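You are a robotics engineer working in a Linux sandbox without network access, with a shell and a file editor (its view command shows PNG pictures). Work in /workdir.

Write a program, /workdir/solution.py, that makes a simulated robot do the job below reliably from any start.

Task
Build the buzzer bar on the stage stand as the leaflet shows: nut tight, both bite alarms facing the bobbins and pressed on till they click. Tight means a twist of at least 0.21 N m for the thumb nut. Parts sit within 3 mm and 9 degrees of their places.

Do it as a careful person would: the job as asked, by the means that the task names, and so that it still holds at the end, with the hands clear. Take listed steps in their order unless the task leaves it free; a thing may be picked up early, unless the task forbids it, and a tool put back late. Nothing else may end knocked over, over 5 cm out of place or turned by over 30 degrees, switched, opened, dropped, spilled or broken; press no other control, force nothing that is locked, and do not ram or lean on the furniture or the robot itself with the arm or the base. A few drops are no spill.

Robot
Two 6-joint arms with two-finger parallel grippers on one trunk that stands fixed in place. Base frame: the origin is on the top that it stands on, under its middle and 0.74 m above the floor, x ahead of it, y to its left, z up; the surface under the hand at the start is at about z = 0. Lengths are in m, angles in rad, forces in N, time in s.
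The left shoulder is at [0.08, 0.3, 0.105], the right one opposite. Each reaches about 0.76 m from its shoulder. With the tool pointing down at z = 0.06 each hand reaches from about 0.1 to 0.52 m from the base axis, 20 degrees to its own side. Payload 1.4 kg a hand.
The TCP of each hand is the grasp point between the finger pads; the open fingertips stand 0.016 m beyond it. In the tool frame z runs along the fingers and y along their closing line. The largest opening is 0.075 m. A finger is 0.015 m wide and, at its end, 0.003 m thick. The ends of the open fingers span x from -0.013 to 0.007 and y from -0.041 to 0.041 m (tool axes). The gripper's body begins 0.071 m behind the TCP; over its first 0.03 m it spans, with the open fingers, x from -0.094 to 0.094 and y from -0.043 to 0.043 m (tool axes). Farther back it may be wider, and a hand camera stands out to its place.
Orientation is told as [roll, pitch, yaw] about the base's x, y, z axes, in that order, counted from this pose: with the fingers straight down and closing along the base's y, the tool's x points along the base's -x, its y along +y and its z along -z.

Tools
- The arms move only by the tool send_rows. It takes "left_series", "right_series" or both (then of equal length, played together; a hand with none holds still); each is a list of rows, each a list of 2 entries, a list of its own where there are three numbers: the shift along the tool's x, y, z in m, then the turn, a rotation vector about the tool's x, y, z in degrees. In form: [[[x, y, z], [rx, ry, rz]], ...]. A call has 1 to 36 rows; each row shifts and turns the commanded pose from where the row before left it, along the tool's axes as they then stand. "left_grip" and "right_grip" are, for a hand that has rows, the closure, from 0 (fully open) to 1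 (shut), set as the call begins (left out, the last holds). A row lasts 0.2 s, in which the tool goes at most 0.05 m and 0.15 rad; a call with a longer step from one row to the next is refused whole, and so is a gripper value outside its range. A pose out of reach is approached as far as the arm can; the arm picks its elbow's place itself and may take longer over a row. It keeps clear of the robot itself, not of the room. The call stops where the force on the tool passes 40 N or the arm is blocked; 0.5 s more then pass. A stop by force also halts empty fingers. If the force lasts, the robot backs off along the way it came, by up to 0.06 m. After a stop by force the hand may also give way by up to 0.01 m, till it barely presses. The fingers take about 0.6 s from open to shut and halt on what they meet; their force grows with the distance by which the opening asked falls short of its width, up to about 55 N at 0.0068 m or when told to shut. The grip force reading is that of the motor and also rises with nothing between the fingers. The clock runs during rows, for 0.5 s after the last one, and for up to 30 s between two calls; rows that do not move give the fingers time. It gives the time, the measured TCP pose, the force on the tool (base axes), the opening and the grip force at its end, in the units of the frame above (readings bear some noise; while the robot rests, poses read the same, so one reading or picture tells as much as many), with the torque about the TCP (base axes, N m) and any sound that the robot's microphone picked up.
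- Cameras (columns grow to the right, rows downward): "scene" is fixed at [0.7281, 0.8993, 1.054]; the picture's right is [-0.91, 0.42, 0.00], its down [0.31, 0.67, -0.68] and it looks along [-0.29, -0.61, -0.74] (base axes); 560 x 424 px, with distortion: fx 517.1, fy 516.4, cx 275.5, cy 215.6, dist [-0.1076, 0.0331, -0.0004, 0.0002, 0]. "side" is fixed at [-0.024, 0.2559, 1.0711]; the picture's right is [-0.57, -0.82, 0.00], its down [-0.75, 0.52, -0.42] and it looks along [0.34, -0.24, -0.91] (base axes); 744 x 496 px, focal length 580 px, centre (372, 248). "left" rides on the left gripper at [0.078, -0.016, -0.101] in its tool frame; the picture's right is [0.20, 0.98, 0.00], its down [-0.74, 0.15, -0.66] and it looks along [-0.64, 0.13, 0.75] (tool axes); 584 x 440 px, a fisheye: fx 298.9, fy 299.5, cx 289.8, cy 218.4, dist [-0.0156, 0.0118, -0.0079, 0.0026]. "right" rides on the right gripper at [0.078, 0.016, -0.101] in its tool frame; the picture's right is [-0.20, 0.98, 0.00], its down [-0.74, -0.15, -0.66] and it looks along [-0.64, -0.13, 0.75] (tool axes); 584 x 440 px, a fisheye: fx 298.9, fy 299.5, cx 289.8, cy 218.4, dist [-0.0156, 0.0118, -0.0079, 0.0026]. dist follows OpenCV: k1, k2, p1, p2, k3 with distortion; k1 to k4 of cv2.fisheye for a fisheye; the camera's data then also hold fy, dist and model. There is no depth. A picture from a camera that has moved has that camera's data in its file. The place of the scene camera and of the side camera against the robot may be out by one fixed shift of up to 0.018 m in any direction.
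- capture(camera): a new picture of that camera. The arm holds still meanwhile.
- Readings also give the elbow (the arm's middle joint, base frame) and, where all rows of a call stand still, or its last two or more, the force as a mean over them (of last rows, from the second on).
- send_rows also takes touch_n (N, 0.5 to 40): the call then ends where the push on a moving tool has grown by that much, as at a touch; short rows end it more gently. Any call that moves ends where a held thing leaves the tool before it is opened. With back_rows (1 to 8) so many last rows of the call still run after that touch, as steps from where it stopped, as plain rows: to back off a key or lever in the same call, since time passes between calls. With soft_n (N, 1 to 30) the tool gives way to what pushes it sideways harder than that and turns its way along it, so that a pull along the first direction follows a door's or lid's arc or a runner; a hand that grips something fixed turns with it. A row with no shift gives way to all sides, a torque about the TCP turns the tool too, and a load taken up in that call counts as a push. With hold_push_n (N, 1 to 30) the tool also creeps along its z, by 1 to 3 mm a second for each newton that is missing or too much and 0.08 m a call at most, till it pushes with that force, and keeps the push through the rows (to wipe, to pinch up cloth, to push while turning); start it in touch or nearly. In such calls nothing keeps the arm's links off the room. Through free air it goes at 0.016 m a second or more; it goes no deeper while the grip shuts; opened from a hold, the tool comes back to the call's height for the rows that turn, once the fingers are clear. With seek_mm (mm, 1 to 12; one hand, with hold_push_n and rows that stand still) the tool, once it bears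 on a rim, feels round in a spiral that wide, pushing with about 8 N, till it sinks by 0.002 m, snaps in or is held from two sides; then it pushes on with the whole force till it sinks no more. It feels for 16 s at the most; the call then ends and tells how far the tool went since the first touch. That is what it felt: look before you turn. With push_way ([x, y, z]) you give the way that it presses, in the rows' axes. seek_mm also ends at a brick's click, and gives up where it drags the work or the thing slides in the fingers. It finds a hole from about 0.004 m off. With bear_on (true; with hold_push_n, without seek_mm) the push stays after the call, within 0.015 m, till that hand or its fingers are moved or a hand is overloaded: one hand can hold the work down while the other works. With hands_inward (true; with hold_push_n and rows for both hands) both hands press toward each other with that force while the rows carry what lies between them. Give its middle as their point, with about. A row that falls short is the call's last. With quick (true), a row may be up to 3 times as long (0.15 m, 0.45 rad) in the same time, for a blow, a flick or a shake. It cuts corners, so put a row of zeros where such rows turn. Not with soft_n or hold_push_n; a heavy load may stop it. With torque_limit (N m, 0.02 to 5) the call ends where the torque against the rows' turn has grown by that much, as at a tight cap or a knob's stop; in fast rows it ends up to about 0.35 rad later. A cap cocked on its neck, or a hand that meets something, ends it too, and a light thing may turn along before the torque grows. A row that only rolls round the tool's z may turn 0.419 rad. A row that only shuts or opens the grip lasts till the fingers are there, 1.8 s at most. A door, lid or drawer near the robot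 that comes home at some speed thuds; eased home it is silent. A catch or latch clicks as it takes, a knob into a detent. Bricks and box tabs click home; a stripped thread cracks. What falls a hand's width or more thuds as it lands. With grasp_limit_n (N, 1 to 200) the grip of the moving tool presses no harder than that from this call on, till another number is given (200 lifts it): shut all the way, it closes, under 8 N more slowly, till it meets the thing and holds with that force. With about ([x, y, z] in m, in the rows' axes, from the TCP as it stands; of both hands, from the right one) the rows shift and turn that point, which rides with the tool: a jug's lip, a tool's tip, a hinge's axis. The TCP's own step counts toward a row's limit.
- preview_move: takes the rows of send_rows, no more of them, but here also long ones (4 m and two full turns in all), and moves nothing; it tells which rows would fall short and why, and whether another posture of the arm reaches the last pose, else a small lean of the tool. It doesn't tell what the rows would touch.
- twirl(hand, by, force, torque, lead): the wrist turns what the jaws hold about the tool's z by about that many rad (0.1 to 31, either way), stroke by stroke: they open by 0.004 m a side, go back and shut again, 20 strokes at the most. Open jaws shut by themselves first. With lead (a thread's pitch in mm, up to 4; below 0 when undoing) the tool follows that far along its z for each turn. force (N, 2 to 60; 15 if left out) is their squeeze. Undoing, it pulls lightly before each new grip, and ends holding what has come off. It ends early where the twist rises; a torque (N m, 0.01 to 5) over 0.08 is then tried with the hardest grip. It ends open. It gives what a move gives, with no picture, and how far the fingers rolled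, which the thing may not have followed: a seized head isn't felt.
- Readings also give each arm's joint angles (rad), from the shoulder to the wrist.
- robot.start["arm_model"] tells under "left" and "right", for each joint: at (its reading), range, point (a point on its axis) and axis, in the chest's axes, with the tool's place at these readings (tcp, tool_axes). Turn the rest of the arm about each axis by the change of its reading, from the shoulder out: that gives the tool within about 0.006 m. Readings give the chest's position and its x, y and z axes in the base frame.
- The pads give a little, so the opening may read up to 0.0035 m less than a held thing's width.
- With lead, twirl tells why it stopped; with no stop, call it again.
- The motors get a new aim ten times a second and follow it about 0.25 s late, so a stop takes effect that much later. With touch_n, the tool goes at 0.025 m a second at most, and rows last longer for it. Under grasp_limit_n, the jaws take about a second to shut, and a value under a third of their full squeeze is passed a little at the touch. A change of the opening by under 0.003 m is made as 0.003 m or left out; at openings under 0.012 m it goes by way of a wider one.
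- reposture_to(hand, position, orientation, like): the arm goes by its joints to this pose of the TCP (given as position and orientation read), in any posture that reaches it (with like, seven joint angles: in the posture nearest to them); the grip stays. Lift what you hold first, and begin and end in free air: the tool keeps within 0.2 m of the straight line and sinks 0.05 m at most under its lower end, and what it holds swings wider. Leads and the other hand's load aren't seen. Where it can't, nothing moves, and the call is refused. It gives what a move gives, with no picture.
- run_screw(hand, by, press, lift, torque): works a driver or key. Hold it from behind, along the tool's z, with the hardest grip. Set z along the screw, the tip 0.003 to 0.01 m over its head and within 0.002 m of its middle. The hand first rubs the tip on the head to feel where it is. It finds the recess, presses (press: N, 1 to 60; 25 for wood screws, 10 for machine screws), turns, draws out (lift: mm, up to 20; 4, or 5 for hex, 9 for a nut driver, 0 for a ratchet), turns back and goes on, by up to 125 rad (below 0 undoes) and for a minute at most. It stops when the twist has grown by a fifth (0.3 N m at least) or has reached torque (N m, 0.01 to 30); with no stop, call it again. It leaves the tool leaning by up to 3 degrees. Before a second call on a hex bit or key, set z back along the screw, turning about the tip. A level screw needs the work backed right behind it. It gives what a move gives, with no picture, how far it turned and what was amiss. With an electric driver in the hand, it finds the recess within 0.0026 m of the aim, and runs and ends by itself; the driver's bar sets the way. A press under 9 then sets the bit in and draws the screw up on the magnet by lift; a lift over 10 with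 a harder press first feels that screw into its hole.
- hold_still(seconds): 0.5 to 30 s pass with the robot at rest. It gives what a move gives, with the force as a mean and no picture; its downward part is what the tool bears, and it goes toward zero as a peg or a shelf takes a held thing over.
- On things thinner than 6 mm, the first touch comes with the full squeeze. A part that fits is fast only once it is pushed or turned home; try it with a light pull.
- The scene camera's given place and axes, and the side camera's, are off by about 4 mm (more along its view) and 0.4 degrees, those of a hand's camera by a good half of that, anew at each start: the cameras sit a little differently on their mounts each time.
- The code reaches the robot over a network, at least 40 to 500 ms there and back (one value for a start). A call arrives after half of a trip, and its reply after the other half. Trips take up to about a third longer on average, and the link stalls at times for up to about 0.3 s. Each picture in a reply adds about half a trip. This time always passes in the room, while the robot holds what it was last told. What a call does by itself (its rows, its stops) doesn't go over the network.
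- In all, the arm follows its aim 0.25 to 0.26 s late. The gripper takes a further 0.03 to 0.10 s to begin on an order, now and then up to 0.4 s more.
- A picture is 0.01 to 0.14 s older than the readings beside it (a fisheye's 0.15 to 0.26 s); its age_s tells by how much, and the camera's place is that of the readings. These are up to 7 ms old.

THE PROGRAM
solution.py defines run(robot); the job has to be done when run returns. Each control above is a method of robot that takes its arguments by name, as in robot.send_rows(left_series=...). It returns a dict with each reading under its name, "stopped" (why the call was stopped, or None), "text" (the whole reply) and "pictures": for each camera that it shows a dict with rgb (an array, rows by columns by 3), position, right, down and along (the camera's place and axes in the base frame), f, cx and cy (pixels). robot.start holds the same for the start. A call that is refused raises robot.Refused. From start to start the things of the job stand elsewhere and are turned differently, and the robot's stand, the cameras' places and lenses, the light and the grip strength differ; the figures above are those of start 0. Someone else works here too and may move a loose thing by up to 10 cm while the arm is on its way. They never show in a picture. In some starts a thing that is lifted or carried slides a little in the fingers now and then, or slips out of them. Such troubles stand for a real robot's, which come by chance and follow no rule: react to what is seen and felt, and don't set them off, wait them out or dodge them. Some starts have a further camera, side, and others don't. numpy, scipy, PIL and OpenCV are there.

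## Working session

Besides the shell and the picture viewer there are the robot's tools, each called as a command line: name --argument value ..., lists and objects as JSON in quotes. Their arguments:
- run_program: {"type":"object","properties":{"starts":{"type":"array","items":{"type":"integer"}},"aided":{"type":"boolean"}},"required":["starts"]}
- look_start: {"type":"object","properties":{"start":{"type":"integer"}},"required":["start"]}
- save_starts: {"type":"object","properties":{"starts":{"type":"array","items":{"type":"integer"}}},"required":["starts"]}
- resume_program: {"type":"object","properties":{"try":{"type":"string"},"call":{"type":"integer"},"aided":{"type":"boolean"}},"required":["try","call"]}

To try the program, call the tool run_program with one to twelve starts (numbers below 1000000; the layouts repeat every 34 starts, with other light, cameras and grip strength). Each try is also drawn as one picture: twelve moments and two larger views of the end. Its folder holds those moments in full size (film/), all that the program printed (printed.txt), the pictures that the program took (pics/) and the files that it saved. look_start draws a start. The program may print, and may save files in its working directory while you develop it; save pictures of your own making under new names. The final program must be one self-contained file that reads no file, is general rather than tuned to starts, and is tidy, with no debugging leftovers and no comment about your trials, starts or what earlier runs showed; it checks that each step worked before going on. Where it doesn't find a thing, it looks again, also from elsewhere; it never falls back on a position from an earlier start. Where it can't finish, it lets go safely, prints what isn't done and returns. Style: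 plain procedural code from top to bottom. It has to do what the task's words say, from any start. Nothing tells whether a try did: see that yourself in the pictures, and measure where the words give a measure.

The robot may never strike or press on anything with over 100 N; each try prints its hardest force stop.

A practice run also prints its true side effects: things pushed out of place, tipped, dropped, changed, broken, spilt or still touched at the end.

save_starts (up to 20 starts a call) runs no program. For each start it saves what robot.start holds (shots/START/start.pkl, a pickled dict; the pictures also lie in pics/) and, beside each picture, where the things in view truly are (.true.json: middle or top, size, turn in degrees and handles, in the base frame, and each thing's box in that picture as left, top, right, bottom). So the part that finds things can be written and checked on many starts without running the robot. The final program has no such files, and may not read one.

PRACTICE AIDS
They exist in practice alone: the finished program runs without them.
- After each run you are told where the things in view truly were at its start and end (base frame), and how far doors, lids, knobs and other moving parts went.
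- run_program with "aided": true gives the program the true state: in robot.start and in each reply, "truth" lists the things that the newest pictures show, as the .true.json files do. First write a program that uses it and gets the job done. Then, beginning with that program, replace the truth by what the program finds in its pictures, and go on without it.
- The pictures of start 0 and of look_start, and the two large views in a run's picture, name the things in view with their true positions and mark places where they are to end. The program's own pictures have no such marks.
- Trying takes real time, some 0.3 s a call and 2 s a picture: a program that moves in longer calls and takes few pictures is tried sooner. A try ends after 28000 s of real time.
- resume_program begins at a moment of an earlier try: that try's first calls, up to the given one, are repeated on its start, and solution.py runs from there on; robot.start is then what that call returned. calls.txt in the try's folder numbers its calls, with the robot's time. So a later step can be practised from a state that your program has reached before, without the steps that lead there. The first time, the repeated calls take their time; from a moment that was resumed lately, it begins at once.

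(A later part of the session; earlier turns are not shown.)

View /workdir/pics/a.png

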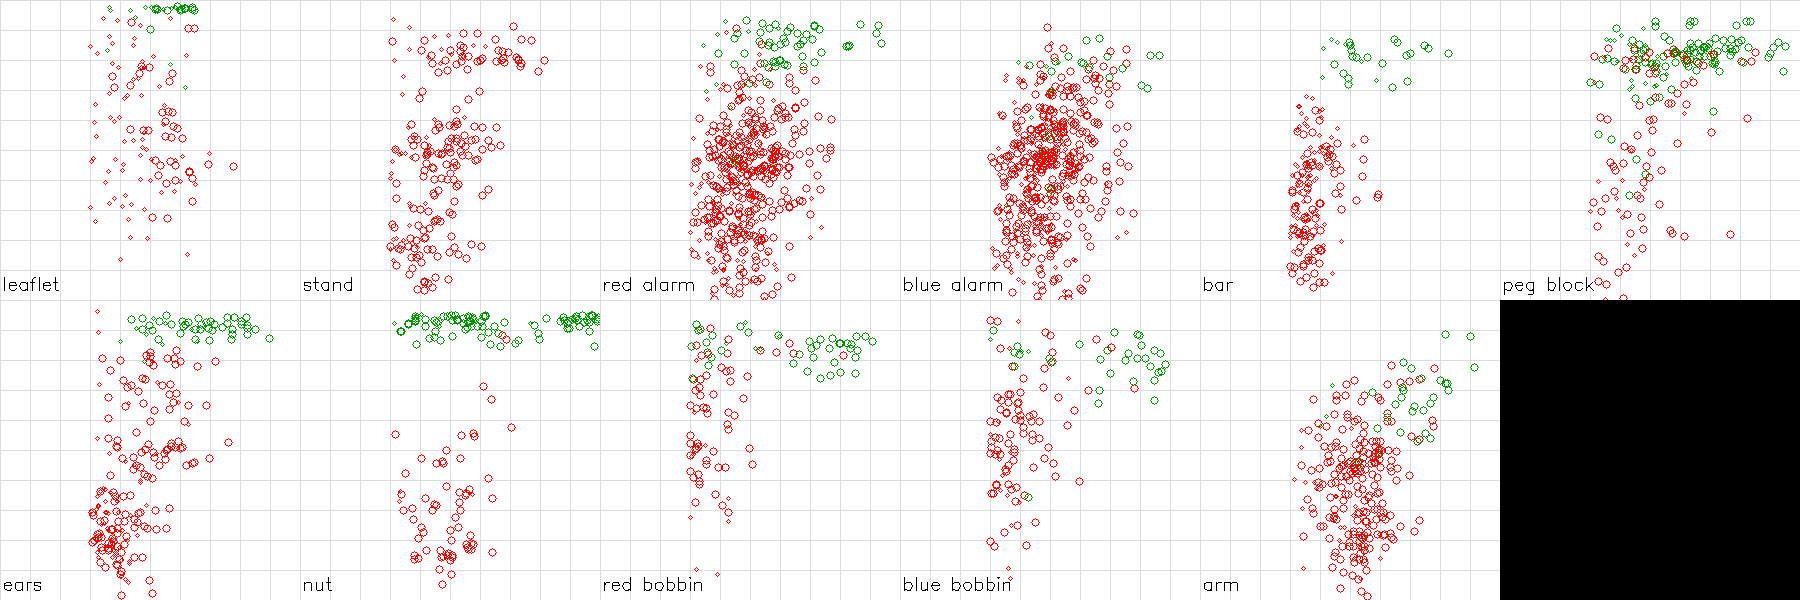

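```bash
cd /workdir; wc -l src/*.py dev/*.py; cat src/a_geom.py src/b_solids.py
```

```text
   154 src/a_geom.py
   161 src/b_solids.py
   135 src/c_models.py
   248 src/d_edges.py
   152 src/e_world.py
   162 src/f_motion.py
   101 src/g_look.py
    54 src/h_track.py
   121 src/i_find.py
    16 dev/aid.py
    72 dev/ba.py
    11 dev/cl.py
     3 dev/core.py
    10 dev/data.py
    21 dev/det1.py
     9 dev/det2.py
    10 dev/err.py
    28 dev/err2.py
    18 dev/err3.py
    84 dev/explore.py
    25 dev/fake.py
    41 dev/fing.py
    31 dev/fit1.py
    21 dev/hand0.py
    45 dev/kin.py
    34 dev/mot.py
    11 dev/ov.py
    21 dev/replay.py
    41 dev/shapes.py
    29 dev/stats.py
    14 dev/t1.py
    11 dev/t2.py
     7 dev/t3.py
    15 dev/t4.py
    19 dev/t5.py
    11 dev/t6.py
     3 dev/t7.py
    17 dev/t8.py
    17 dev/t9.py
    35 dev/view.py
  2018 total
import functools
import itertools
import math

import cv2
import numpy as np
from scipy.ndimage import distance_transform_edt
from scipy.spatial.transform import Rotation

MM = 0.001
DEG = math.pi / 180
HANDS = ("left", "right")
UP = np.array([0.0, 0.0, 1.0])


# ---------------------------------------------------------------- geometry

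def shift(x=0.0, y=0.0, z=0.0):
    pose = np.eye(4)
    pose[:3, 3] = x, y, z
    return pose


def turn(axis, angle):
    """Turn about x, y or z (axis 0, 1, 2); an array of angles gives an array of poses."""
    angle = np.asarray(angle, float)
    pose = np.zeros(angle.shape + (4, 4))
    i, j = (axis + 1) % 3, (axis + 2) % 3
    pose[..., axis, axis] = pose[..., 3, 3] = 1
    pose[..., i, i] = pose[..., j, j] = np.cos(angle)
    pose[..., j, i] = np.sin(angle)
    pose[..., i, j] = -np.sin(angle)
    return pose


def rot_x(angle):
    return turn(0, angle)


def rot_y(angle):
    return turn(1, angle)


def rot_z(angle):
    return turn(2, angle)


def inv(pose):
    out = np.zeros_like(pose)
    out[..., :3, :3] = np.swapaxes(pose[..., :3, :3], -1, -2)
    out[..., :3, 3] = -np.einsum("...ij,...j->...i", out[..., :3, :3], pose[..., :3, 3])
    out[..., 3, 3] = 1
    return out


def carry(pose, points):
    """Points (n, 3) given in a frame, told in the frame that the pose (or poses) is told in."""
    return np.asarray(points) @ np.swapaxes(pose[..., :3, :3], -1, -2) + pose[..., None, :3, 3]


def from_step(step):
    """The pose of a shift (first three numbers) and a rotation vector (last three)."""
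    pose = shift(*step[:3])
    pose[:3, :3] = cv2.Rodrigues(np.array(step[3:6], float))[0]
    return pose


def to_step(pose):
    return np.r_[pose[:3, 3], Rotation.from_matrix(pose[:3, :3]).as_rotvec()]


def blend(a, b, share):
    return a @ from_step(to_step(inv(a) @ b) * share)


def wrap(angle, period=2 * math.pi):
    return (angle + period / 2) % period - period / 2


def unit(v):
    return v / (np.linalg.norm(v, axis=-1, keepdims=True) + 1e-12)


def yaw_of(pose):
    return math.atan2(pose[1, 0] - pose[0, 1], pose[0, 0] + pose[1, 1])


def tilt_of(pose):
    return math.acos(np.clip(pose[2, 2], -1, 1))


def level(x, y, z, yaw):
    return shift(x, y, z) @ rot_z(yaw)


# ---------------------------------------------------------------- the arms

DOWN = np.diag([-1.0, 1.0, -1.0, 1.0])
SIDE = {"left": 1, "right": -1}
SHOULDER_OUT, UPPER_ARM, FOREARM, WRIST, TCP = 0.02, 0.264, (-0.06, 0.245), 0.074, (0.044, 0.0, 0.1663)
JOINT_LOW = np.array([-2.2, -0.75, 0.45, -1.535, -1.45, -2.059])
JOINT_HIGH = np.array([2.2, 2.05, 3.05, 1.535, 1.45, 2.059])


def arm_base(hand):
    return np.array([0.06, 0.3 * SIDE[hand], 0.105])


def joint_frames(hand, q):
    """The frames of the six joints and of the tool, for joint angles of shape (..., 6)."""
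    q = np.asarray(q, float)
    offsets = [arm_base(hand), (SHOULDER_OUT, 0, 0), (0, 0, UPPER_ARM), (FOREARM[0], 0, FOREARM[1]),
               (0, 0, WRIST), (0, 0, 0)]
    frames, pose = [], np.eye(4)
    for i, axis in enumerate((2, 1, 1, 1, 0, 2)):
        pose = pose @ shift(*offsets[i]) @ turn(axis, q[..., i])
        frames.append(pose)
    return frames + [pose @ shift(*TCP)]


def tool_at(hand, q):
    return joint_frames(hand, q)[6]


def joints_for(hand, pose):
    """Joint angles for tool poses (..., 4, 4), and how far they stay from their limits."""
    axes = pose[..., :3, :3]
    wrist = pose[..., :3, 3] - axes @ np.array(TCP) - arm_base(hand)
    swing = np.arctan2(wrist[..., 1], wrist[..., 0])
    axes = rot_z(-swing)[..., :3, :3] @ axes
    pitch = np.arctan2(axes[..., 0, 2], axes[..., 2, 2])
    out = np.hypot(wrist[..., 0], wrist[..., 1]) - SHOULDER_OUT - WRIST * np.sin(pitch)
    up = wrist[..., 2] - WRIST * np.cos(pitch)
    fore = math.hypot(*FOREARM)
    bend = np.arccos(np.clip((out ** 2 + up ** 2 - UPPER_ARM ** 2 - fore ** 2) / (2 * UPPER_ARM * fore), -1, 1))
    shoulder = np.arctan2(out, up) - np.arctan2(fore * np.sin(bend), UPPER_ARM + fore * np.cos(bend))
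    elbow = bend - math.atan2(*FOREARM)
    q = np.stack([swing, shoulder, elbow, wrap(pitch - shoulder - elbow), -np.arcsin(np.clip(axes[..., 1, 2], -1, 1)),
                  np.arctan2(axes[..., 1, 0], axes[..., 1, 1])], -1)
    return q, np.minimum(q - JOINT_LOW, JOINT_HIGH - q).min(-1)


def read_pose(reply, hand):
    pose = shift(*reply[hand + "_position"])
    pose[:3, :3] = Rotation.from_euler("xyz", reply[hand + "_orientation"]).as_matrix()
    return pose @ DOWN


def camera_mount(hand):
    s = SIDE[hand]
    u, _, v = np.linalg.svd(np.array([[0.2 * s, -0.74, -0.644], [0.98, 0.153 * s, 0.132 * s], [0, -0.657, 0.754]]))
    pose = shift(0.078, -0.016 * s, -0.101)
    pose[:3, :3] = u @ v
    return pose


# ---------------------------------------------------------------- solids

PAINTS = ("table", "black", "grey", "steel", "red", "blue", "brass", "lime", "wood", "paper", "hand")
PAINT = {name: number for number, name in enumerate(PAINTS)}


def rect(x0, x1, y0, y1, z, corner=0.0):
    """A ring of points (mm) round a rectangle, with rounded corners if asked."""
    ring = []
    for k, (x, y) in enumerate(((x1 - corner, y1 - corner), (x0 + corner, y1 - corner),
                                (x0 + corner, y0 + corner), (x1 - corner, y0 + corner))):
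        for a in (np.array([0, 0.5, 1]) + k) * math.pi / 2 if corner else [0]:
            ring.append((x + corner * math.cos(a), y + corner * math.sin(a), z))
    return np.array(ring)


def square(x, y, z, width):
    return rect(x - width / 2, x + width / 2, y - width / 2, y + width / 2, z)


def circle(x, y, z, width, count=16):
    a = np.arange(count) * 2 * math.pi / count
    radius = width / (1 + math.cos(math.pi / count))
    return np.c_[x + radius * np.cos(a), y + radius * np.sin(a), np.full(count, z)]


def face_plane(corners, middle):
    spokes = corners - corners.mean(0)
    normal = unit(np.cross(spokes, np.roll(spokes, -1, 0)).sum(0))
    normal *= np.sign(normal @ (corners.mean(0) - middle))
    return np.r_[normal, (corners @ normal).max()]


def faces_of(rings):
    """The planes of the two ends, and row by row those of the sides, of a solid lofted through rings."""
    middle, count = rings.mean((0, 1)), rings.shape[1]
    sides = [[face_plane(np.array([a[i], a[(i + 1) % count], b[(i + 1) % count], b[i]]), middle) for i in range(count)]
             for a, b in zip(rings, rings[1:])]
    return [face_plane(rings[0], middle), face_plane(rings[-1], middle)], sides


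def solid(paint, *rings, hole=None, pose=np.eye(4), edges=True):
    """A convex solid lofted through rings (mm), with a six-sided hull. A hole is a ring drawn on both end faces."""
    rings = np.array(rings, float)
    low, high = rings.min((0, 1)), rings.max((0, 1))
    hull = rings if rings.shape[:2] == (2, 4) else [rect(low[0], high[0], low[1], high[1], z) for z in (low[2], high[2])]
    rings, hull = carry(pose, rings * MM), carry(pose, np.array(hull) * MM)
    levels, count = rings.shape[:2]
    ends, sides = faces_of(rings)
    lines = []
    for k, i in itertools.product(range(levels), range(count)):
        below, above = ends[0] if k == 0 else sides[k - 1][i], ends[1] if k == levels - 1 else sides[k][i]
        lines.append((rings[k, i], rings[k, (i + 1) % count], below[:3], above[:3], 0))
        if k < levels - 1:
            lines.append((rings[k, i], rings[k + 1, i], sides[k][i - 1][:3], sides[k][i][:3], int(count > 6)))
    if hole is not None:
        for end, ring in zip(ends, rings[[0, -1]]):
            rim = np.c_[hole[:, :2] * MM, np.full(len(hole), ring[0, 2])]
            lines += [(a, b, end[:3], end[:3], 2) for a, b in zip(rim, np.roll(rim, -1, 0))]
    hull_ends, hull_sides = faces_of(hull)
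    middle = hull.mean((0, 1))
    return dict(paint=PAINT[paint], points=rings.reshape(-1, 3), planes=np.vstack([ends] + sides),
                lines=lines if edges else [], middle=middle, radius=np.linalg.norm(hull - middle, axis=2).max(),
                corners=hull.reshape(8, 3), walls=np.vstack([hull_ends] + hull_sides))


def block(paint, x0, x1, y0, y1, z0, z1, **more):
    return solid(paint, rect(x0, x1, y0, y1, z0), rect(x0, x1, y0, y1, z1), **more)


def rod(paint, x, y, z0, z1, width, **more):
    return solid(paint, circle(x, y, z0, width), circle(x, y, z1, width), **more)


def model(solids, spacing=1.5 * MM):
    """Gathers solids into arrays, with sample points along all their edges."""
    shape = {key: np.array([s[key] for s in solids]) for key in ("paint", "middle", "radius", "corners", "walls")}
    points = np.vstack([s["points"] for s in solids])
    centre = (points.min(0) + points.max(0)) / 2
    shape.update(planes=[s["planes"] for s in solids], points=points, centre=centre,
                 size=np.linalg.norm(points - centre, axis=1).max())
    lines = [line + (number,) for number, s in enumerate(solids) for line in s["lines"]]
    if lines:
        a, b, first, second, kind, owner = (np.array(column) for column in zip(*lines))
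        length = np.linalg.norm(b - a, axis=1)
        counts = np.maximum(1, np.round(length / spacing)).astype(int)
        line = np.repeat(np.arange(len(lines)), counts)
        share = np.concatenate([(np.arange(n) + 0.5) / n for n in counts])
        shape.update(at=a[line] + (b - a)[line] * share[:, None], way=unit(b - a)[line], first=first[line],
                     second=second[line], kind=kind[line], owner=owner[line], length=(length / counts)[line])
    return shape


def cast(things, eye, rays):
    """For unit rays from an eye: distance to the first solid, its paint, and which of the (model, pose) pairs it is."""
    depth, paint, which = np.full(len(rays), np.inf), np.zeros(len(rays), int), np.full(len(rays), -1)
    for number, (shape, pose) in enumerate(things):
        origin, ways = (eye - pose[:3, 3]) @ pose[:3, :3], rays @ pose[:3, :3]
        toward = shape["middle"] - origin
        along = ways @ toward.T
        near = ((toward ** 2).sum(1) - np.maximum(along, 0) ** 2) < shape["radius"] ** 2
        for k in np.flatnonzero(near.any(0)):
            some = np.flatnonzero(near[:, k])
            planes = shape["planes"][k]
            slope = ways[some] @ planes[:, :3].T
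            reach = (planes[:, 3] - planes[:, :3] @ origin) / np.where(slope == 0, 1e-12, slope)
            enter, leave = np.where(slope < 0, reach, 0).max(1), np.where(slope >= 0, reach, np.inf).min(1)
            hit = (enter < leave) & (enter < depth[some])
            depth[some[hit]], paint[some[hit]], which[some[hit]] = enter[hit], shape["paint"][k], number
    return depth, paint, which


# ---------------------------------------------------------------- cameras

def camera_pose(picture):
    u, _, v = np.linalg.svd(np.c_[picture["right"], picture["down"], picture["along"]])
    pose = shift(*picture["position"])
    pose[:3, :3] = u @ v
    return pose


def project(picture, points):
    """Pixels of points that are told in the camera's own frame."""
    x, y, z = points[..., 0], points[..., 1], points[..., 2]
    k = picture.get("dist", np.zeros(5))
    if picture.get("model") == "fisheye":
        off = np.hypot(x, y) + 1e-12
        angle = np.minimum(np.arctan2(off, z), 1.5)
        scale = angle * (1 + sum(k[i] * angle ** (2 * i + 2) for i in range(4))) / off
        a, b = x * scale, y * scale
    else:
        a, b = np.clip(x / np.maximum(z, 1e-6), -1.2, 1.2), np.clip(y / np.maximum(z, 1e-6), -1.2, 1.2)
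        r2 = a * a + b * b
        scale = 1 + r2 * (k[0] + r2 * (k[1] + r2 * k[4]))
        a, b = (a * scale + 2 * k[2] * a * b + k[3] * (r2 + 2 * a * a),
                b * scale + k[2] * (r2 + 2 * b * b) + 2 * k[3] * a * b)
    return np.stack([picture["f"] * a + picture["cx"], picture.get("fy", picture["f"]) * b + picture["cy"]], -1)


def rays_of(picture, pixels):
    """Unit rays, in the camera's own frame, through pixels."""
    focal = np.array([picture["f"], picture.get("fy", picture["f"])])
    flat = (pixels - [picture["cx"], picture["cy"]]) / focal
    for _ in range(4):
        if picture.get("model") == "fisheye":
            angle = np.linalg.norm(flat, axis=-1, keepdims=True) + 1e-9
            rays = np.concatenate([flat * np.sin(angle) / angle, np.cos(angle)], -1)
        else:
            rays = unit(np.concatenate([flat, np.ones_like(flat[..., :1])], -1))
        flat = flat + (pixels - project(picture, rays)) / focal
    return rays


def sample(image, pixels):
    """Values of an image at pixels of any shape (..., 2)."""
    flat = pixels.reshape(-1, 2).astype(np.float32)
    grid = np.vstack([flat, np.zeros((-len(flat) % 512, 2), np.float32)]).reshape(-1, 512, 2)
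    values = cv2.remap(image, grid, None, cv2.INTER_LINEAR, borderMode=cv2.BORDER_REPLICATE)
    return values.reshape((-1,) + image.shape[2:])[:len(flat)].reshape(pixels.shape[:-1] + image.shape[2:])
```

```bash
cd /workdir; cat src/c_models.py src/d_edges.py
```

```text
# ---------------------------------------------------------------- the things of the job
# Measures in mm. Seen from the front of the finished set, x runs to the right, y to the back and z up.

def stand_solids():
    washers = [rod("steel", 44 * i, 31.5 * j, 7.5, 8.4, 17.7) for i in (-1, 1) for j in (-1, 1)]
    return [block("black", -54.3, 54.3, -41.7, 41.7, 0, 7.5), *washers,
            solid("steel", circle(0, 0, 7.5, 34), circle(0, 0, 13.4, 34), circle(0, 0, 17.5, 22)),
            rod("steel", 0, 0, 17.5, 55.4, 21.8), rod("steel", 0, 0, 55.4, 61.5, 27),
            solid("steel", square(0, 0, 61.5, 11.9), square(0, 0, 71.4, 11.9), square(0, 0, 74.3, 8)),
            rod("steel", 0, 0, 74.3, 91, 7.7)]


def bar_solids():
    solids = [block("black", -14.3, 14.3, -14.3, 14.3, 0, 12.8, hole=square(0, 0, 0, 12.4))]
    for s in (-1, 1):
        a, b = np.array([13 * s, 1.8]), np.array([85 * s, -36])
        across = unit((b - a)[::-1] * [-1, 1]) * 6.4
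        ring = np.array([a - across, b - across, b + across, a + across])
        solids += [solid("black", np.c_[ring, [0] * 4], np.c_[ring, [12.8] * 4]), rod("black", 85 * s, -30, 0, 13, 29),
                   solid("steel", *(square(85 * s, -30, z, width) for z, width in ((13, 9.8), (40.5, 9.8), (43.6, 6))))]
    return solids


def arm_solids():
    return [block("steel", -12.8, 12.8, -12.8, 12.8, 0, 6.9, hole=square(0, 0, 0, 10.8)),
            block("steel", -4.7, 4.7, -50.5, -12, 0, 6.8), rod("steel", 0, -58, 0, 6.8, 18.8),
            rod("steel", 0, -58, 6.8, 27.2, 3.6)]


def ears_solids():
    rods = [part for x in (-18, 18) for part in (rod("grey", x, 24, 6.6, 112, 5.2), rod("lime", x, 24, 112, 119.3, 6.7))]
    return [block("black", -12.7, 12.7, -12.7, 14.5, 0, 6.8, hole=square(0, 0, 0, 10.9)),
            block("black", -23.5, 23.5, 13.6, 29.7, 0, 6.6), *rods]


def alarm_solids(colour):
    horns = [solid("grey", rect(*sorted((4.1 * s, 21 * s)), -11.4, 11.4, 62.5),
                   rect(*sorted((14.9 * s, 20 * s)), -11.4, 11.4, 85.5)) for s in (-1, 1)]
    body = solid("grey", rect(-18.5, 18.5, -11.5, 11.5, 13.6, 1.5), rect(-20.7, 20.7, -13.7, 13.7, 16.4, 2.9),
                 rect(-20.7, 20.7, -13.7, 13.7, 62.5, 2.9))
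    knobs = [rod("steel", x, 45, 13.7, 19.5, 10, pose=rot_x(math.pi / 2), edges=False) for x in (-10, 10)]
    return [block(colour, -10.7, 10.7, -10.7, 10.7, 0, 13.6, hole=square(0, 0, 0, 11)), body, *horns, *knobs]


def bobbin_solids(colour):
    return [rod("steel", 0, 0, 0, 4.5, 19.4), rod(colour, 0, 0, 4.5, 22.6, 19),
            rod("steel", 0, 0, 22.6, 26.6, 19.4, hole=circle(0, 0, 0, 5.6, 10))]


def nut_solids():
    return [rod("brass", 0, 0, 0, 11.5, 29.4, hole=circle(0, 0, 0, 8.5, 10))]


def peg_solids():
    return [block("wood", -34.6, 34.6, -34.6, 34.6, 0, 11), rod("wood", 0, 0, 11, 22.6, 7)]


def leaflet_solids():
    return [block("paper", -210, 210, 0, 3, 0, 305, pose=shift(0, -0.0965, 0.002) @ rot_x(-30 * DEG)),
            solid("paper", rect(-170, 170, -80, 96, 0), rect(-170, 170, 15, 20, 180), edges=False)]


WALL = model([block("table", -900, 900, 105, 200, 0, 900, edges=False)])


# ---------------------------------------------------------------- the robot's shape

OPEN = 0.075
# Cuts through a finger: z, the span in x, and the thickness. The first set encloses it, the second traces its tip.
FINGER_CUTS = ((16, -7, 6.5, 3.4), (-4, -23, 7, 6.5), (-35, -46, 9, 15), (-48, -66, 9, 20), (-56, -100, 9, 24),
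               (-69, -100, 9, 24))
TIP_CUTS = ((16, -5.2, 5.4, 3.3), (3.7, -16.3, 4.7, 5.0), (-30, -38.7, 9.7, 10.3))


def finger_solids(cuts, side, inner=0.0):
    rings = [[(x1, side * inner, z), (x1, side * (inner + thick), z), (x0, side * (inner + thick), z), (x0, side * inner, z)]
             for z, x0, x1, thick in cuts]
    return [solid("hand", a, b) for a, b in zip(rings, rings[1:])]


def palm_solids(hand):
    camera = camera_mount(hand)
    return [block("hand", -92, 7, -45, 45, -95, -62), rod("hand", -44, 0, -150, -95, 62),
            block("hand", -16, 16, -16, 16, -34, -2, pose=camera),
            solid("hand", *([(x, y + j, z + k) for j, k in ((-7, -7), (7, -7), (7, 7), (-7, 7))]
                            for x, y, z in ((-15, 0, -125), (80, -16 * SIDE[hand], -118))))]


FINGERS = {side: model(finger_solids(FINGER_CUTS, side)) for side in (-1, 1)}
OPEN_TIPS = model(finger_solids(TIP_CUTS, -1, 37.8) + finger_solids(TIP_CUTS, 1, 37.8))
PALMS = {hand: model(palm_solids(hand)) for hand in HANDS}
LINKS = [model([block("hand", *size, edges=False) for size in sizes]) for sizes in (
    [(-35, 55, -45, 45, -50, 35)],
    [(-30, 30, -33, 33, -20, 215), (-34, 34, -45, 45, 215, 298)],
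    [(-90, 30, -33, 33, -32, 40), (-88, -32, -30, 30, 40, 190), (-92, -28, -40, 40, 190, 278)],
    [(-90, 30, -33, 33, 20, 106)],
    [(-36, 36, -32, 32, -32, 20)])]
FIXTURES = model([rod("hand", 0, 0, 0, 70, 104, edges=False), rod("hand", 0, 0, 70, 900, 56, edges=False)]
                 + [block("hand", 20, 100, y - 42, y + 42, 0, 60, edges=False) for y in (-300, 300)]
                 + [block("hand", 10, 112, y - 102, y + 102, 0, 6, edges=False) for y in (-300, 300)])


def hand_bodies(hand, tool, opening):
    return [(FINGERS[side], tool @ shift(0, side * opening / 2, 0)) for side in (-1, 1)] + [(PALMS[hand], tool)]


# ---------------------------------------------------------------- the set as the leaflet shows it

def lying(shape, tilt):
    """The pose in which a shape, tilted like this, rests on the table."""
    return shift(0, 0, -carry(tilt, shape["points"])[:, 2].min()) @ tilt


def kind(solids, tilts=(), turns=1, spacing=1.5 * MM, play=1.0):
    """A sort of thing: its shape, the ways it can lie, and how many turns about z leave it the same."""
    shape = model(solids, spacing)
    return dict(shape=shape, turns=turns, rests=[np.eye(4)] + [lying(shape, tilt) for tilt in tilts], play=play)


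KINDS = {
    "leaflet": kind(leaflet_solids(), spacing=8 * MM),
    "stand": kind(stand_solids(), turns=2),
    "red alarm": kind(alarm_solids("red"), [rot_x(81 * DEG)]),
    "blue alarm": kind(alarm_solids("blue"), [rot_x(81 * DEG)]),
    "bar": kind(bar_solids()),
    "peg block": kind(peg_solids(), turns=4),
    "ears": kind(ears_solids()),
    "nut": kind(nut_solids(), turns=24),
    "red bobbin": kind(bobbin_solids("red"), turns=24),
    "blue bobbin": kind(bobbin_solids("blue"), turns=24),
    "arm": kind(arm_solids()),
}
PAIRS = ("peg block", "ears", "arm")


# ---------------------------------------------------------------- fitting a model to a picture

# Each paint against the table's colour: lightness, blueness and greenness, and how much they vary.
PAINT_TONE = np.array([[1.0, 0.0, 0.0], [0.2, 0.1, 0.0], [0.5, 0.3, 0.0], [1.0, 0.35, 0.0], [0.55, -0.7, -0.4],
                       [0.9, 1.3, -0.1], [0.7, -0.7, 0.25], [1.1, -0.3, 0.6], [1.45, 0.05, 0.05], [1.9, 0.7, 0.0],
                       [0.45, 0.25, 0.0]])
PAINT_SPREAD = np.array([[0.2, 0.05, 0.03], [0.1, 0.1, 0.03], [0.2, 0.15, 0.03], [0.7, 0.25, 0.05], [0.3, 0.3, 0.15],
                         [0.5, 0.5, 0.15], [0.5, 0.3, 0.1], [0.5, 0.4, 0.2], [0.2, 0.1, 0.06], [0.7, 0.4, 0.1],
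                         [0.25, 0.15, 0.03]])
CHANNEL_GAIN = np.array([1.0, 1.3, 2.0], np.float32)


def pixel_rays(picture, step):
    rows, columns = picture["rgb"].shape[:2]
    grid = np.stack(np.meshgrid(np.arange(0, columns, step), np.arange(0, rows, step)), -1) + (step - 1) / 2
    return rays_of(picture, grid)


def make_view(picture, camera, blockers):
    """A picture's colours against the table's, and for each pixel how far the robot lets it see."""
    rows, columns = picture["rgb"].shape[:2]
    rays = pixel_rays(picture, 4)
    ways = rays.reshape(-1, 3) @ camera[:3, :3].T
    free = np.minimum(cast(blockers, camera[:3, 3], ways)[0], 9).reshape(rays.shape[:2]).astype(np.float32)
    if picture.get("model") == "fisheye":
        free[rays[..., 2] < math.cos(1.0)] = 0
    small = cv2.resize(picture["rgb"], free.shape[::-1], interpolation=cv2.INTER_AREA).reshape(-1, 3).astype(np.float32)
    ground = camera[:2, 3] + ways[:, :2] * (camera[2, 3] / np.maximum(-ways[:, 2], 1e-3))[:, None]
    red, green, blue = small.T
    woody = (free.ravel() > 8) & (red > 1.1 * green) & (green > 1.08 * blue) & (blue > 0.33 * red) & (red > 30)
    near = woody & (np.linalg.norm(ground - [0.33, 0.08], axis=1) < 0.45)
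    chosen = small[near] if near.sum() > 300 else small[woody] if woody.sum() > 50 else np.array([[130.0, 95.0, 65.0]])
    bright = chosen.sum(1)
    table = np.median(chosen / bright[:, None], axis=0) * np.median(bright)
    mix = np.array([[1, 1, 1], [-3, 0, 3], [-1.5, 3, -1.5]]) / 3 / table
    tone = cv2.transform(picture["rgb"].astype(np.float32), mix.astype(np.float32))
    free = cv2.resize(cv2.erode(free, np.ones((3, 3))), None, fx=4, fy=4, interpolation=cv2.INTER_NEAREST)
    free = np.ascontiguousarray(free[:rows, :columns])
    free[:3] = free[-3:] = free[:, :3] = free[:, -3:] = 0
    return dict(picture=picture, tone=tone, free=free, blurred={})


def blurred(view, scale):
    scale = 0.7 * 1.5 ** round(math.log(max(scale, 0.7) / 0.7, 1.5))
    if scale not in view["blurred"]:
        view["blurred"][scale] = cv2.GaussianBlur(view["tone"], (0, 0), scale)
    return view["blurred"][scale]


def outline(view, shape, pose, others, most):
    """The edge samples that a model at this pose (in the camera's frame) should show, and what they should look like."""
    picture, axes = view["picture"], pose[:3, :3]
    at = carry(pose, shape["at"])
    first, second = (((shape[key] @ axes.T) * at).sum(1) < 0 for key in ("first", "second"))
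    keep = np.flatnonzero(np.where(shape["kind"] == 1, first != second, first | second))
    pixel = project(picture, at[keep])
    along = (project(picture, at[keep] + 1e-4 * shape["way"][keep] @ axes.T) - pixel) / 1e-4
    length = np.linalg.norm(along, axis=1) * shape["length"][keep]
    stride = max(length.sum() / (2.5 * most), 2.0)
    some = np.flatnonzero(np.diff(np.floor(np.cumsum(length) / stride), prepend=0) > 0)
    keep, pixel, across = keep[some], pixel[some], unit(along[some])[:, ::-1] * [1, -1]
    span = np.maximum(length[some], stride)
    distance = np.linalg.norm(at[keep], axis=1)
    rays = rays_of(picture, np.vstack([pixel, pixel - 1.5 * across, pixel + 1.5 * across]))
    depth, paint, which = (a.reshape(3, -1) for a in cast([(shape, pose)] + others, np.zeros(3), rays))
    hidden = (depth[0] < distance - 2 * MM) | ((depth[1:] < distance - 6 * MM) & (which[1:] > 0)).any(0)
    same, own = paint[1] == paint[2], shape["paint"][shape["owner"][keep]]
    thin = (which[1:] != 0).all(0)
    step = np.abs(np.minimum(depth[1], 9) - np.minimum(depth[2], 9)) > 3 * MM
    weight = np.where(same, np.where(own == PAINT["steel"], np.where(step, 0.5, 0.35), 0.15), 1.0)
    weight[same & np.isin(own, [PAINT["black"], PAINT["hand"]])] = 0
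    dull = np.isin(paint[1:], [PAINT["black"], PAINT["grey"], PAINT["hand"]]).all(0)
    weight[dull & ~same] = 0.3
    weight[shape["kind"][keep] == 2] = 0.4
    shown = ~hidden & ~thin & (weight > 0)
    contrast = PAINT_TONE[paint[2]] - PAINT_TONE[paint[1]]
    sure = np.abs(contrast) > np.hypot(PAINT_SPREAD[paint[1]], PAINT_SPREAD[paint[2]])
    sign = np.where(sure, np.sign(contrast), 0)
    loose = np.where(sure, 0, np.where(sure[:, 1:].any(1, keepdims=True), [0.45, 0.3, 0.3], [0.8, 0.6, 0.3]))
    fields = dict(index=keep, at=shape["at"][keep], across=across, weight=weight, span=span,
                  sign=(sign * CHANNEL_GAIN).astype(np.float32), loose=(loose * CHANNEL_GAIN).astype(np.float32))
    return {key: value[shown] for key, value in fields.items()}


def edge_strength(before, after, sign, loose):
    change = after - before
    wanted = np.maximum(change * sign, 0) + np.abs(change) * loose
    return np.sqrt((wanted * wanted).sum(-1)) / (0.35 + 0.5 * np.abs(before[..., 0] + after[..., 0]))


def moved(pose, steps):
    """Poses after small steps (n, 6): a shift, and a turn about the pose's origin, both in the outer frame's axes."""
    poses = np.tile(pose, (len(steps), 1, 1))
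    poses[:, :3, :3] = Rotation.from_rotvec(steps[:, 3:]).as_matrix() @ pose[:3, :3]
    poses[:, :3, 3] += steps[:, :3]
    return poses


def pixel_slopes(picture, pose, points):
    """Pixels of a model's points and their derivatives (n, 2, 6) by a small step of the pose."""
    at = carry(pose, points)
    pixel = project(picture, at)
    by_shift = np.stack([(project(picture, at + 1e-5 * e) - pixel) / 1e-5 for e in np.eye(3)], -1)
    return pixel, np.concatenate([by_shift, np.cross((at - pose[:3, 3])[:, None], by_shift)], -1)


def root_of(cov):
    values, vectors = np.linalg.eigh(cov)
    return vectors * np.sqrt(np.maximum(values, 1e-14))


def rate_poses(view, marks, poses, scale):
    """How well the picture's edges agree with the marks at each pose, from 0 to 1."""
    at = carry(poses, marks["at"]).astype(np.float32)
    pixel = project(view["picture"], at)
    image, reach = blurred(view, 0.6 * scale), marks["across"] * max(scale, 1.3)
    strength = edge_strength(sample(image, pixel - reach), sample(image, pixel + reach), marks["sign"], marks["loose"])
    seen = sample(view["free"], pixel) > np.linalg.norm(at, axis=-1)
    return np.where(seen, strength ** 2 / (strength ** 2 + 0.22 ** 2), 0.35) @ marks["weight"] / marks["weight"].sum()


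def search_steps(view, marks, pose, root, rng):
    """The few best steps, in units of the prior's root, found from coarse to fine."""
    slopes = pixel_slopes(view["picture"], pose, marks["at"])[1] @ root
    values, vectors = np.linalg.eigh(np.einsum("nij,nik->jk", slopes, slopes) / len(slopes))
    spread = np.sqrt(np.maximum(values, 1e-9))
    if spread.max() < 1.5:
        return [np.zeros(6)]
    size = np.ptp(project(view["picture"], carry(pose, marks["at"])), axis=0).max()
    scale = float(np.clip(spread.max() / 2.5, 1.5, np.clip(size / 14, 2, 7)))
    count = int(np.clip(8 * np.prod(np.maximum(1, 2 * spread / scale)), 150, 3000))
    tries = np.vstack([np.zeros(6), rng.normal(size=(count, 6)) * 1.3]) * np.where(spread > 0.4 * scale, 1, 0.2)
    while True:
        marks_won = rate_poses(view, marks, moved(pose, tries @ (root @ vectors).T), scale) - 0.004 * (tries ** 2).sum(1)
        best = []
        for k in np.argsort(-marks_won)[:200]:
            if len(best) < (6 if scale > 3 else 3) and all(np.linalg.norm((tries[k] - b) * spread) > 1.7 * scale for b in best):
                best.append(tries[k])
        if scale < 1.6:
            return [vectors @ b for b in best]
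        reach = 1 / np.sqrt(1 + (spread / (0.7 * scale)) ** 2)
        tries = np.vstack([best] + [b + rng.normal(size=(70, 6)) * reach for b in best])
        scale = max(1.5, scale / 1.5)


def find_edges(view, marks, pose, reach):
    """For each mark: the places (pixels along its normal) and strengths of the edges near it, and its slopes."""
    pixel, slopes = pixel_slopes(view["picture"], pose, marks["at"])
    across = marks["across"]
    places = np.arange(-reach - 1, reach + 1.25, 0.5)
    line = pixel[:, None] + places[:, None] * across[:, None]
    sideways = across[:, None, ::-1] * [1.3, -1.3]
    profile = sum(sample(blurred(view, 0.7), line + k * sideways) for k in (-1, 0, 1)) / 3
    before, after, sign, loose = profile[:, :-4], profile[:, 4:], marks["sign"][:, None], marks["loose"][:, None]
    strength = edge_strength(before, after, sign, loose)
    steep = strength * (0.35 + 0.5 * np.abs(before[..., 0] + after[..., 0]))
    a, b, c = steep[:, :-2], steep[:, 1:-1], steep[:, 2:]
    peak = (b > a) & (b >= c)
    places = places[3:-3] + np.where(peak, 0.25 * (a - c) / np.minimum(a - 2 * b + c, -1e-9), 0)
    distance = np.linalg.norm(carry(pose, marks["at"]), axis=1)
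    seen = sample(view["free"], pixel) > distance
    return places, np.where(peak, strength[:, 1:-1], 0), np.einsum("ni,nij->nj", across, slopes), seen


def match_edges(places, strengths, expected, width):
    """Where each mark's edge most likely lies, and how surely."""
    power = strengths ** 2 / (strengths ** 2 + 0.25 ** 2) * np.maximum(strengths - 0.04, 0)
    odds = power * np.exp(-0.5 * ((places - expected[:, None]) / width) ** 2)
    total = odds.sum(1) + 1e-12
    return (odds * places).sum(1) / total, total / (total + 0.012)


def polish(view, shape, pose, others, root, step):
    """Refines a step on the edges; tells the share of the edges found and what they say about the step."""
    for reach, widths in ((6, (2.5, 1.8, 1.3, 1.0)), (4, (1.2, 0.9, 0.8, 0.8))):
        now = moved(pose, (root @ step)[None])[0]
        marks = outline(view, shape, now, others, 350)
        if len(marks["at"]) < 8:
            return None
        places, strengths, slopes, seen = find_edges(view, marks, now, reach)
        slopes, start = slopes @ root, step
        worth = marks["weight"] * seen * np.minimum(marks["span"], 10)
        for width in widths:
            found, sure = match_edges(places, strengths, slopes @ (step - start), width)
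            weights = worth * sure / 10 / 0.6 ** 2
            facts = slopes.T @ (slopes * weights[:, None])
            pull = slopes.T @ (weights * (found + slopes @ start))
            step = np.linalg.solve(facts + np.eye(6), pull)
    if worth.sum() < 12:
        return None
    share = worth @ sure / worth.sum()
    whole = marks["weight"] @ np.minimum(marks["span"], 10)
    return dict(step=step, facts=facts, pull=pull, share=share, length=worth.sum(), seen=worth.sum() / whole,
                merit=(share - 0.5) * math.sqrt(worth.sum() / whole) - 0.004 * step @ step,
                pose=moved(pose, (root @ step)[None])[0])


def fit_model(view, shape, pose, others, root, rng):
    """The best fit of a model near a pose in the camera's frame; the root tells how far it may be off."""
    marks = outline(view, shape, pose, others, 90)
    if len(marks["at"]) < 8:
        return None
    fits = [polish(view, shape, pose, others, root, step) for step in search_steps(view, marks, pose, root, rng)]
    return max((fit for fit in fits if fit), key=lambda fit: fit["merit"], default=None)


# ---------------------------------------------------------------- telling paints apart

# Each paint's log lightness, blueness and greenness against the table near it, and how much they vary.
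PAINT_HUE = np.array([[-0.05, 0.0, 0.0], [-1.9, 0.1, -0.02], [-1.0, 0.2, -0.02], [-0.25, 0.26, -0.04], [-0.9, -1.1, -0.5],
                      [-0.8, 1.1, -0.28], [-0.85, -0.87, 0.23], [0.0, -0.25, 0.45], [0.3, 0.02, 0.02], [0.6, 0.41, -0.07]])
PAINT_RANGE = np.array([[0.16, 0.05, 0.018], [0.65, 0.25, 0.06], [0.6, 0.22, 0.045], [0.55, 0.17, 0.035], [0.7, 0.45, 0.18],
                        [0.7, 0.4, 0.11], [0.45, 0.25, 0.08], [0.45, 0.22, 0.12], [0.13, 0.06, 0.018], [0.4, 0.09, 0.025]])


def evidence(view):
    """For each paint, how strongly each pixel speaks for it (up to 1) or against it (down to -1)."""
    if "evidence" not in view:
        tone = blurred(view, 0.7)
        light = np.maximum(tone[..., 0], 0.02)
        hue = [np.log(light), tone[..., 1] / (light + 0.1), tone[..., 2] / (light + 0.1)]
        woody = np.float32((np.abs(hue[1]) < 0.1) & (np.abs(hue[0] + 0.3) < 0.9))
        small = [cv2.resize(a, None, fx=0.125, fy=0.125, interpolation=cv2.INTER_AREA) for a in (hue[0] * woody, woody)]
        ground = cv2.GaussianBlur(small[0], (0, 0), 6) / (cv2.GaussianBlur(small[1], (0, 0), 6) + 0.02)
        hue[0] = hue[0] - cv2.resize(ground, light.shape[::-1])
        odds = np.array([-sum(2.5 * np.log1p(((a - m) / (2 * s)) ** 2) + math.log(s) for a, m, s in zip(hue, mean.tolist(), spread.tolist()))
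                         for mean, spread in zip(PAINT_HUE, PAINT_RANGE)])
        odds[0] = np.maximum(odds[0], odds[PAINT["wood"]] - 2)
        rival = np.maximum(odds[0], odds.max(0) - 3)
        view["evidence"] = np.clip((odds - rival) / 2, -1, 1)
        view["evidence"][0] = np.clip((odds[0] - odds[1:].max(0)) / 2, -1, 1)
    return view["evidence"]


def agreement(view, shape, pose, others):
    """How well the colours agree, from -1 to 1, where a model at this pose (in the camera's frame) would show."""
    corners = project(view["picture"], carry(pose, shape["points"]))
    low, high = np.maximum(corners.min(0), 0), np.minimum(corners.max(0), np.array(view["free"].shape[::-1]) - 1)
    pixels = np.stack(np.meshgrid(*np.linspace(low, high, 48).T), -1).reshape(-1, 2)
    depth, paint, which = cast([(shape, pose)] + others, np.zeros(3), rays_of(view["picture"], pixels))
    shown = (which == 0) & (sample(view["free"], pixels) > depth)
    if shown.sum() < 12:
        return 0.0
    columns, rows = np.round(pixels[shown]).astype(int).T
    weights = np.bincount(paint[shown])[paint[shown]] ** -0.5
    return float(weights @ evidence(view)[paint[shown], rows, columns] / weights.sum())
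```

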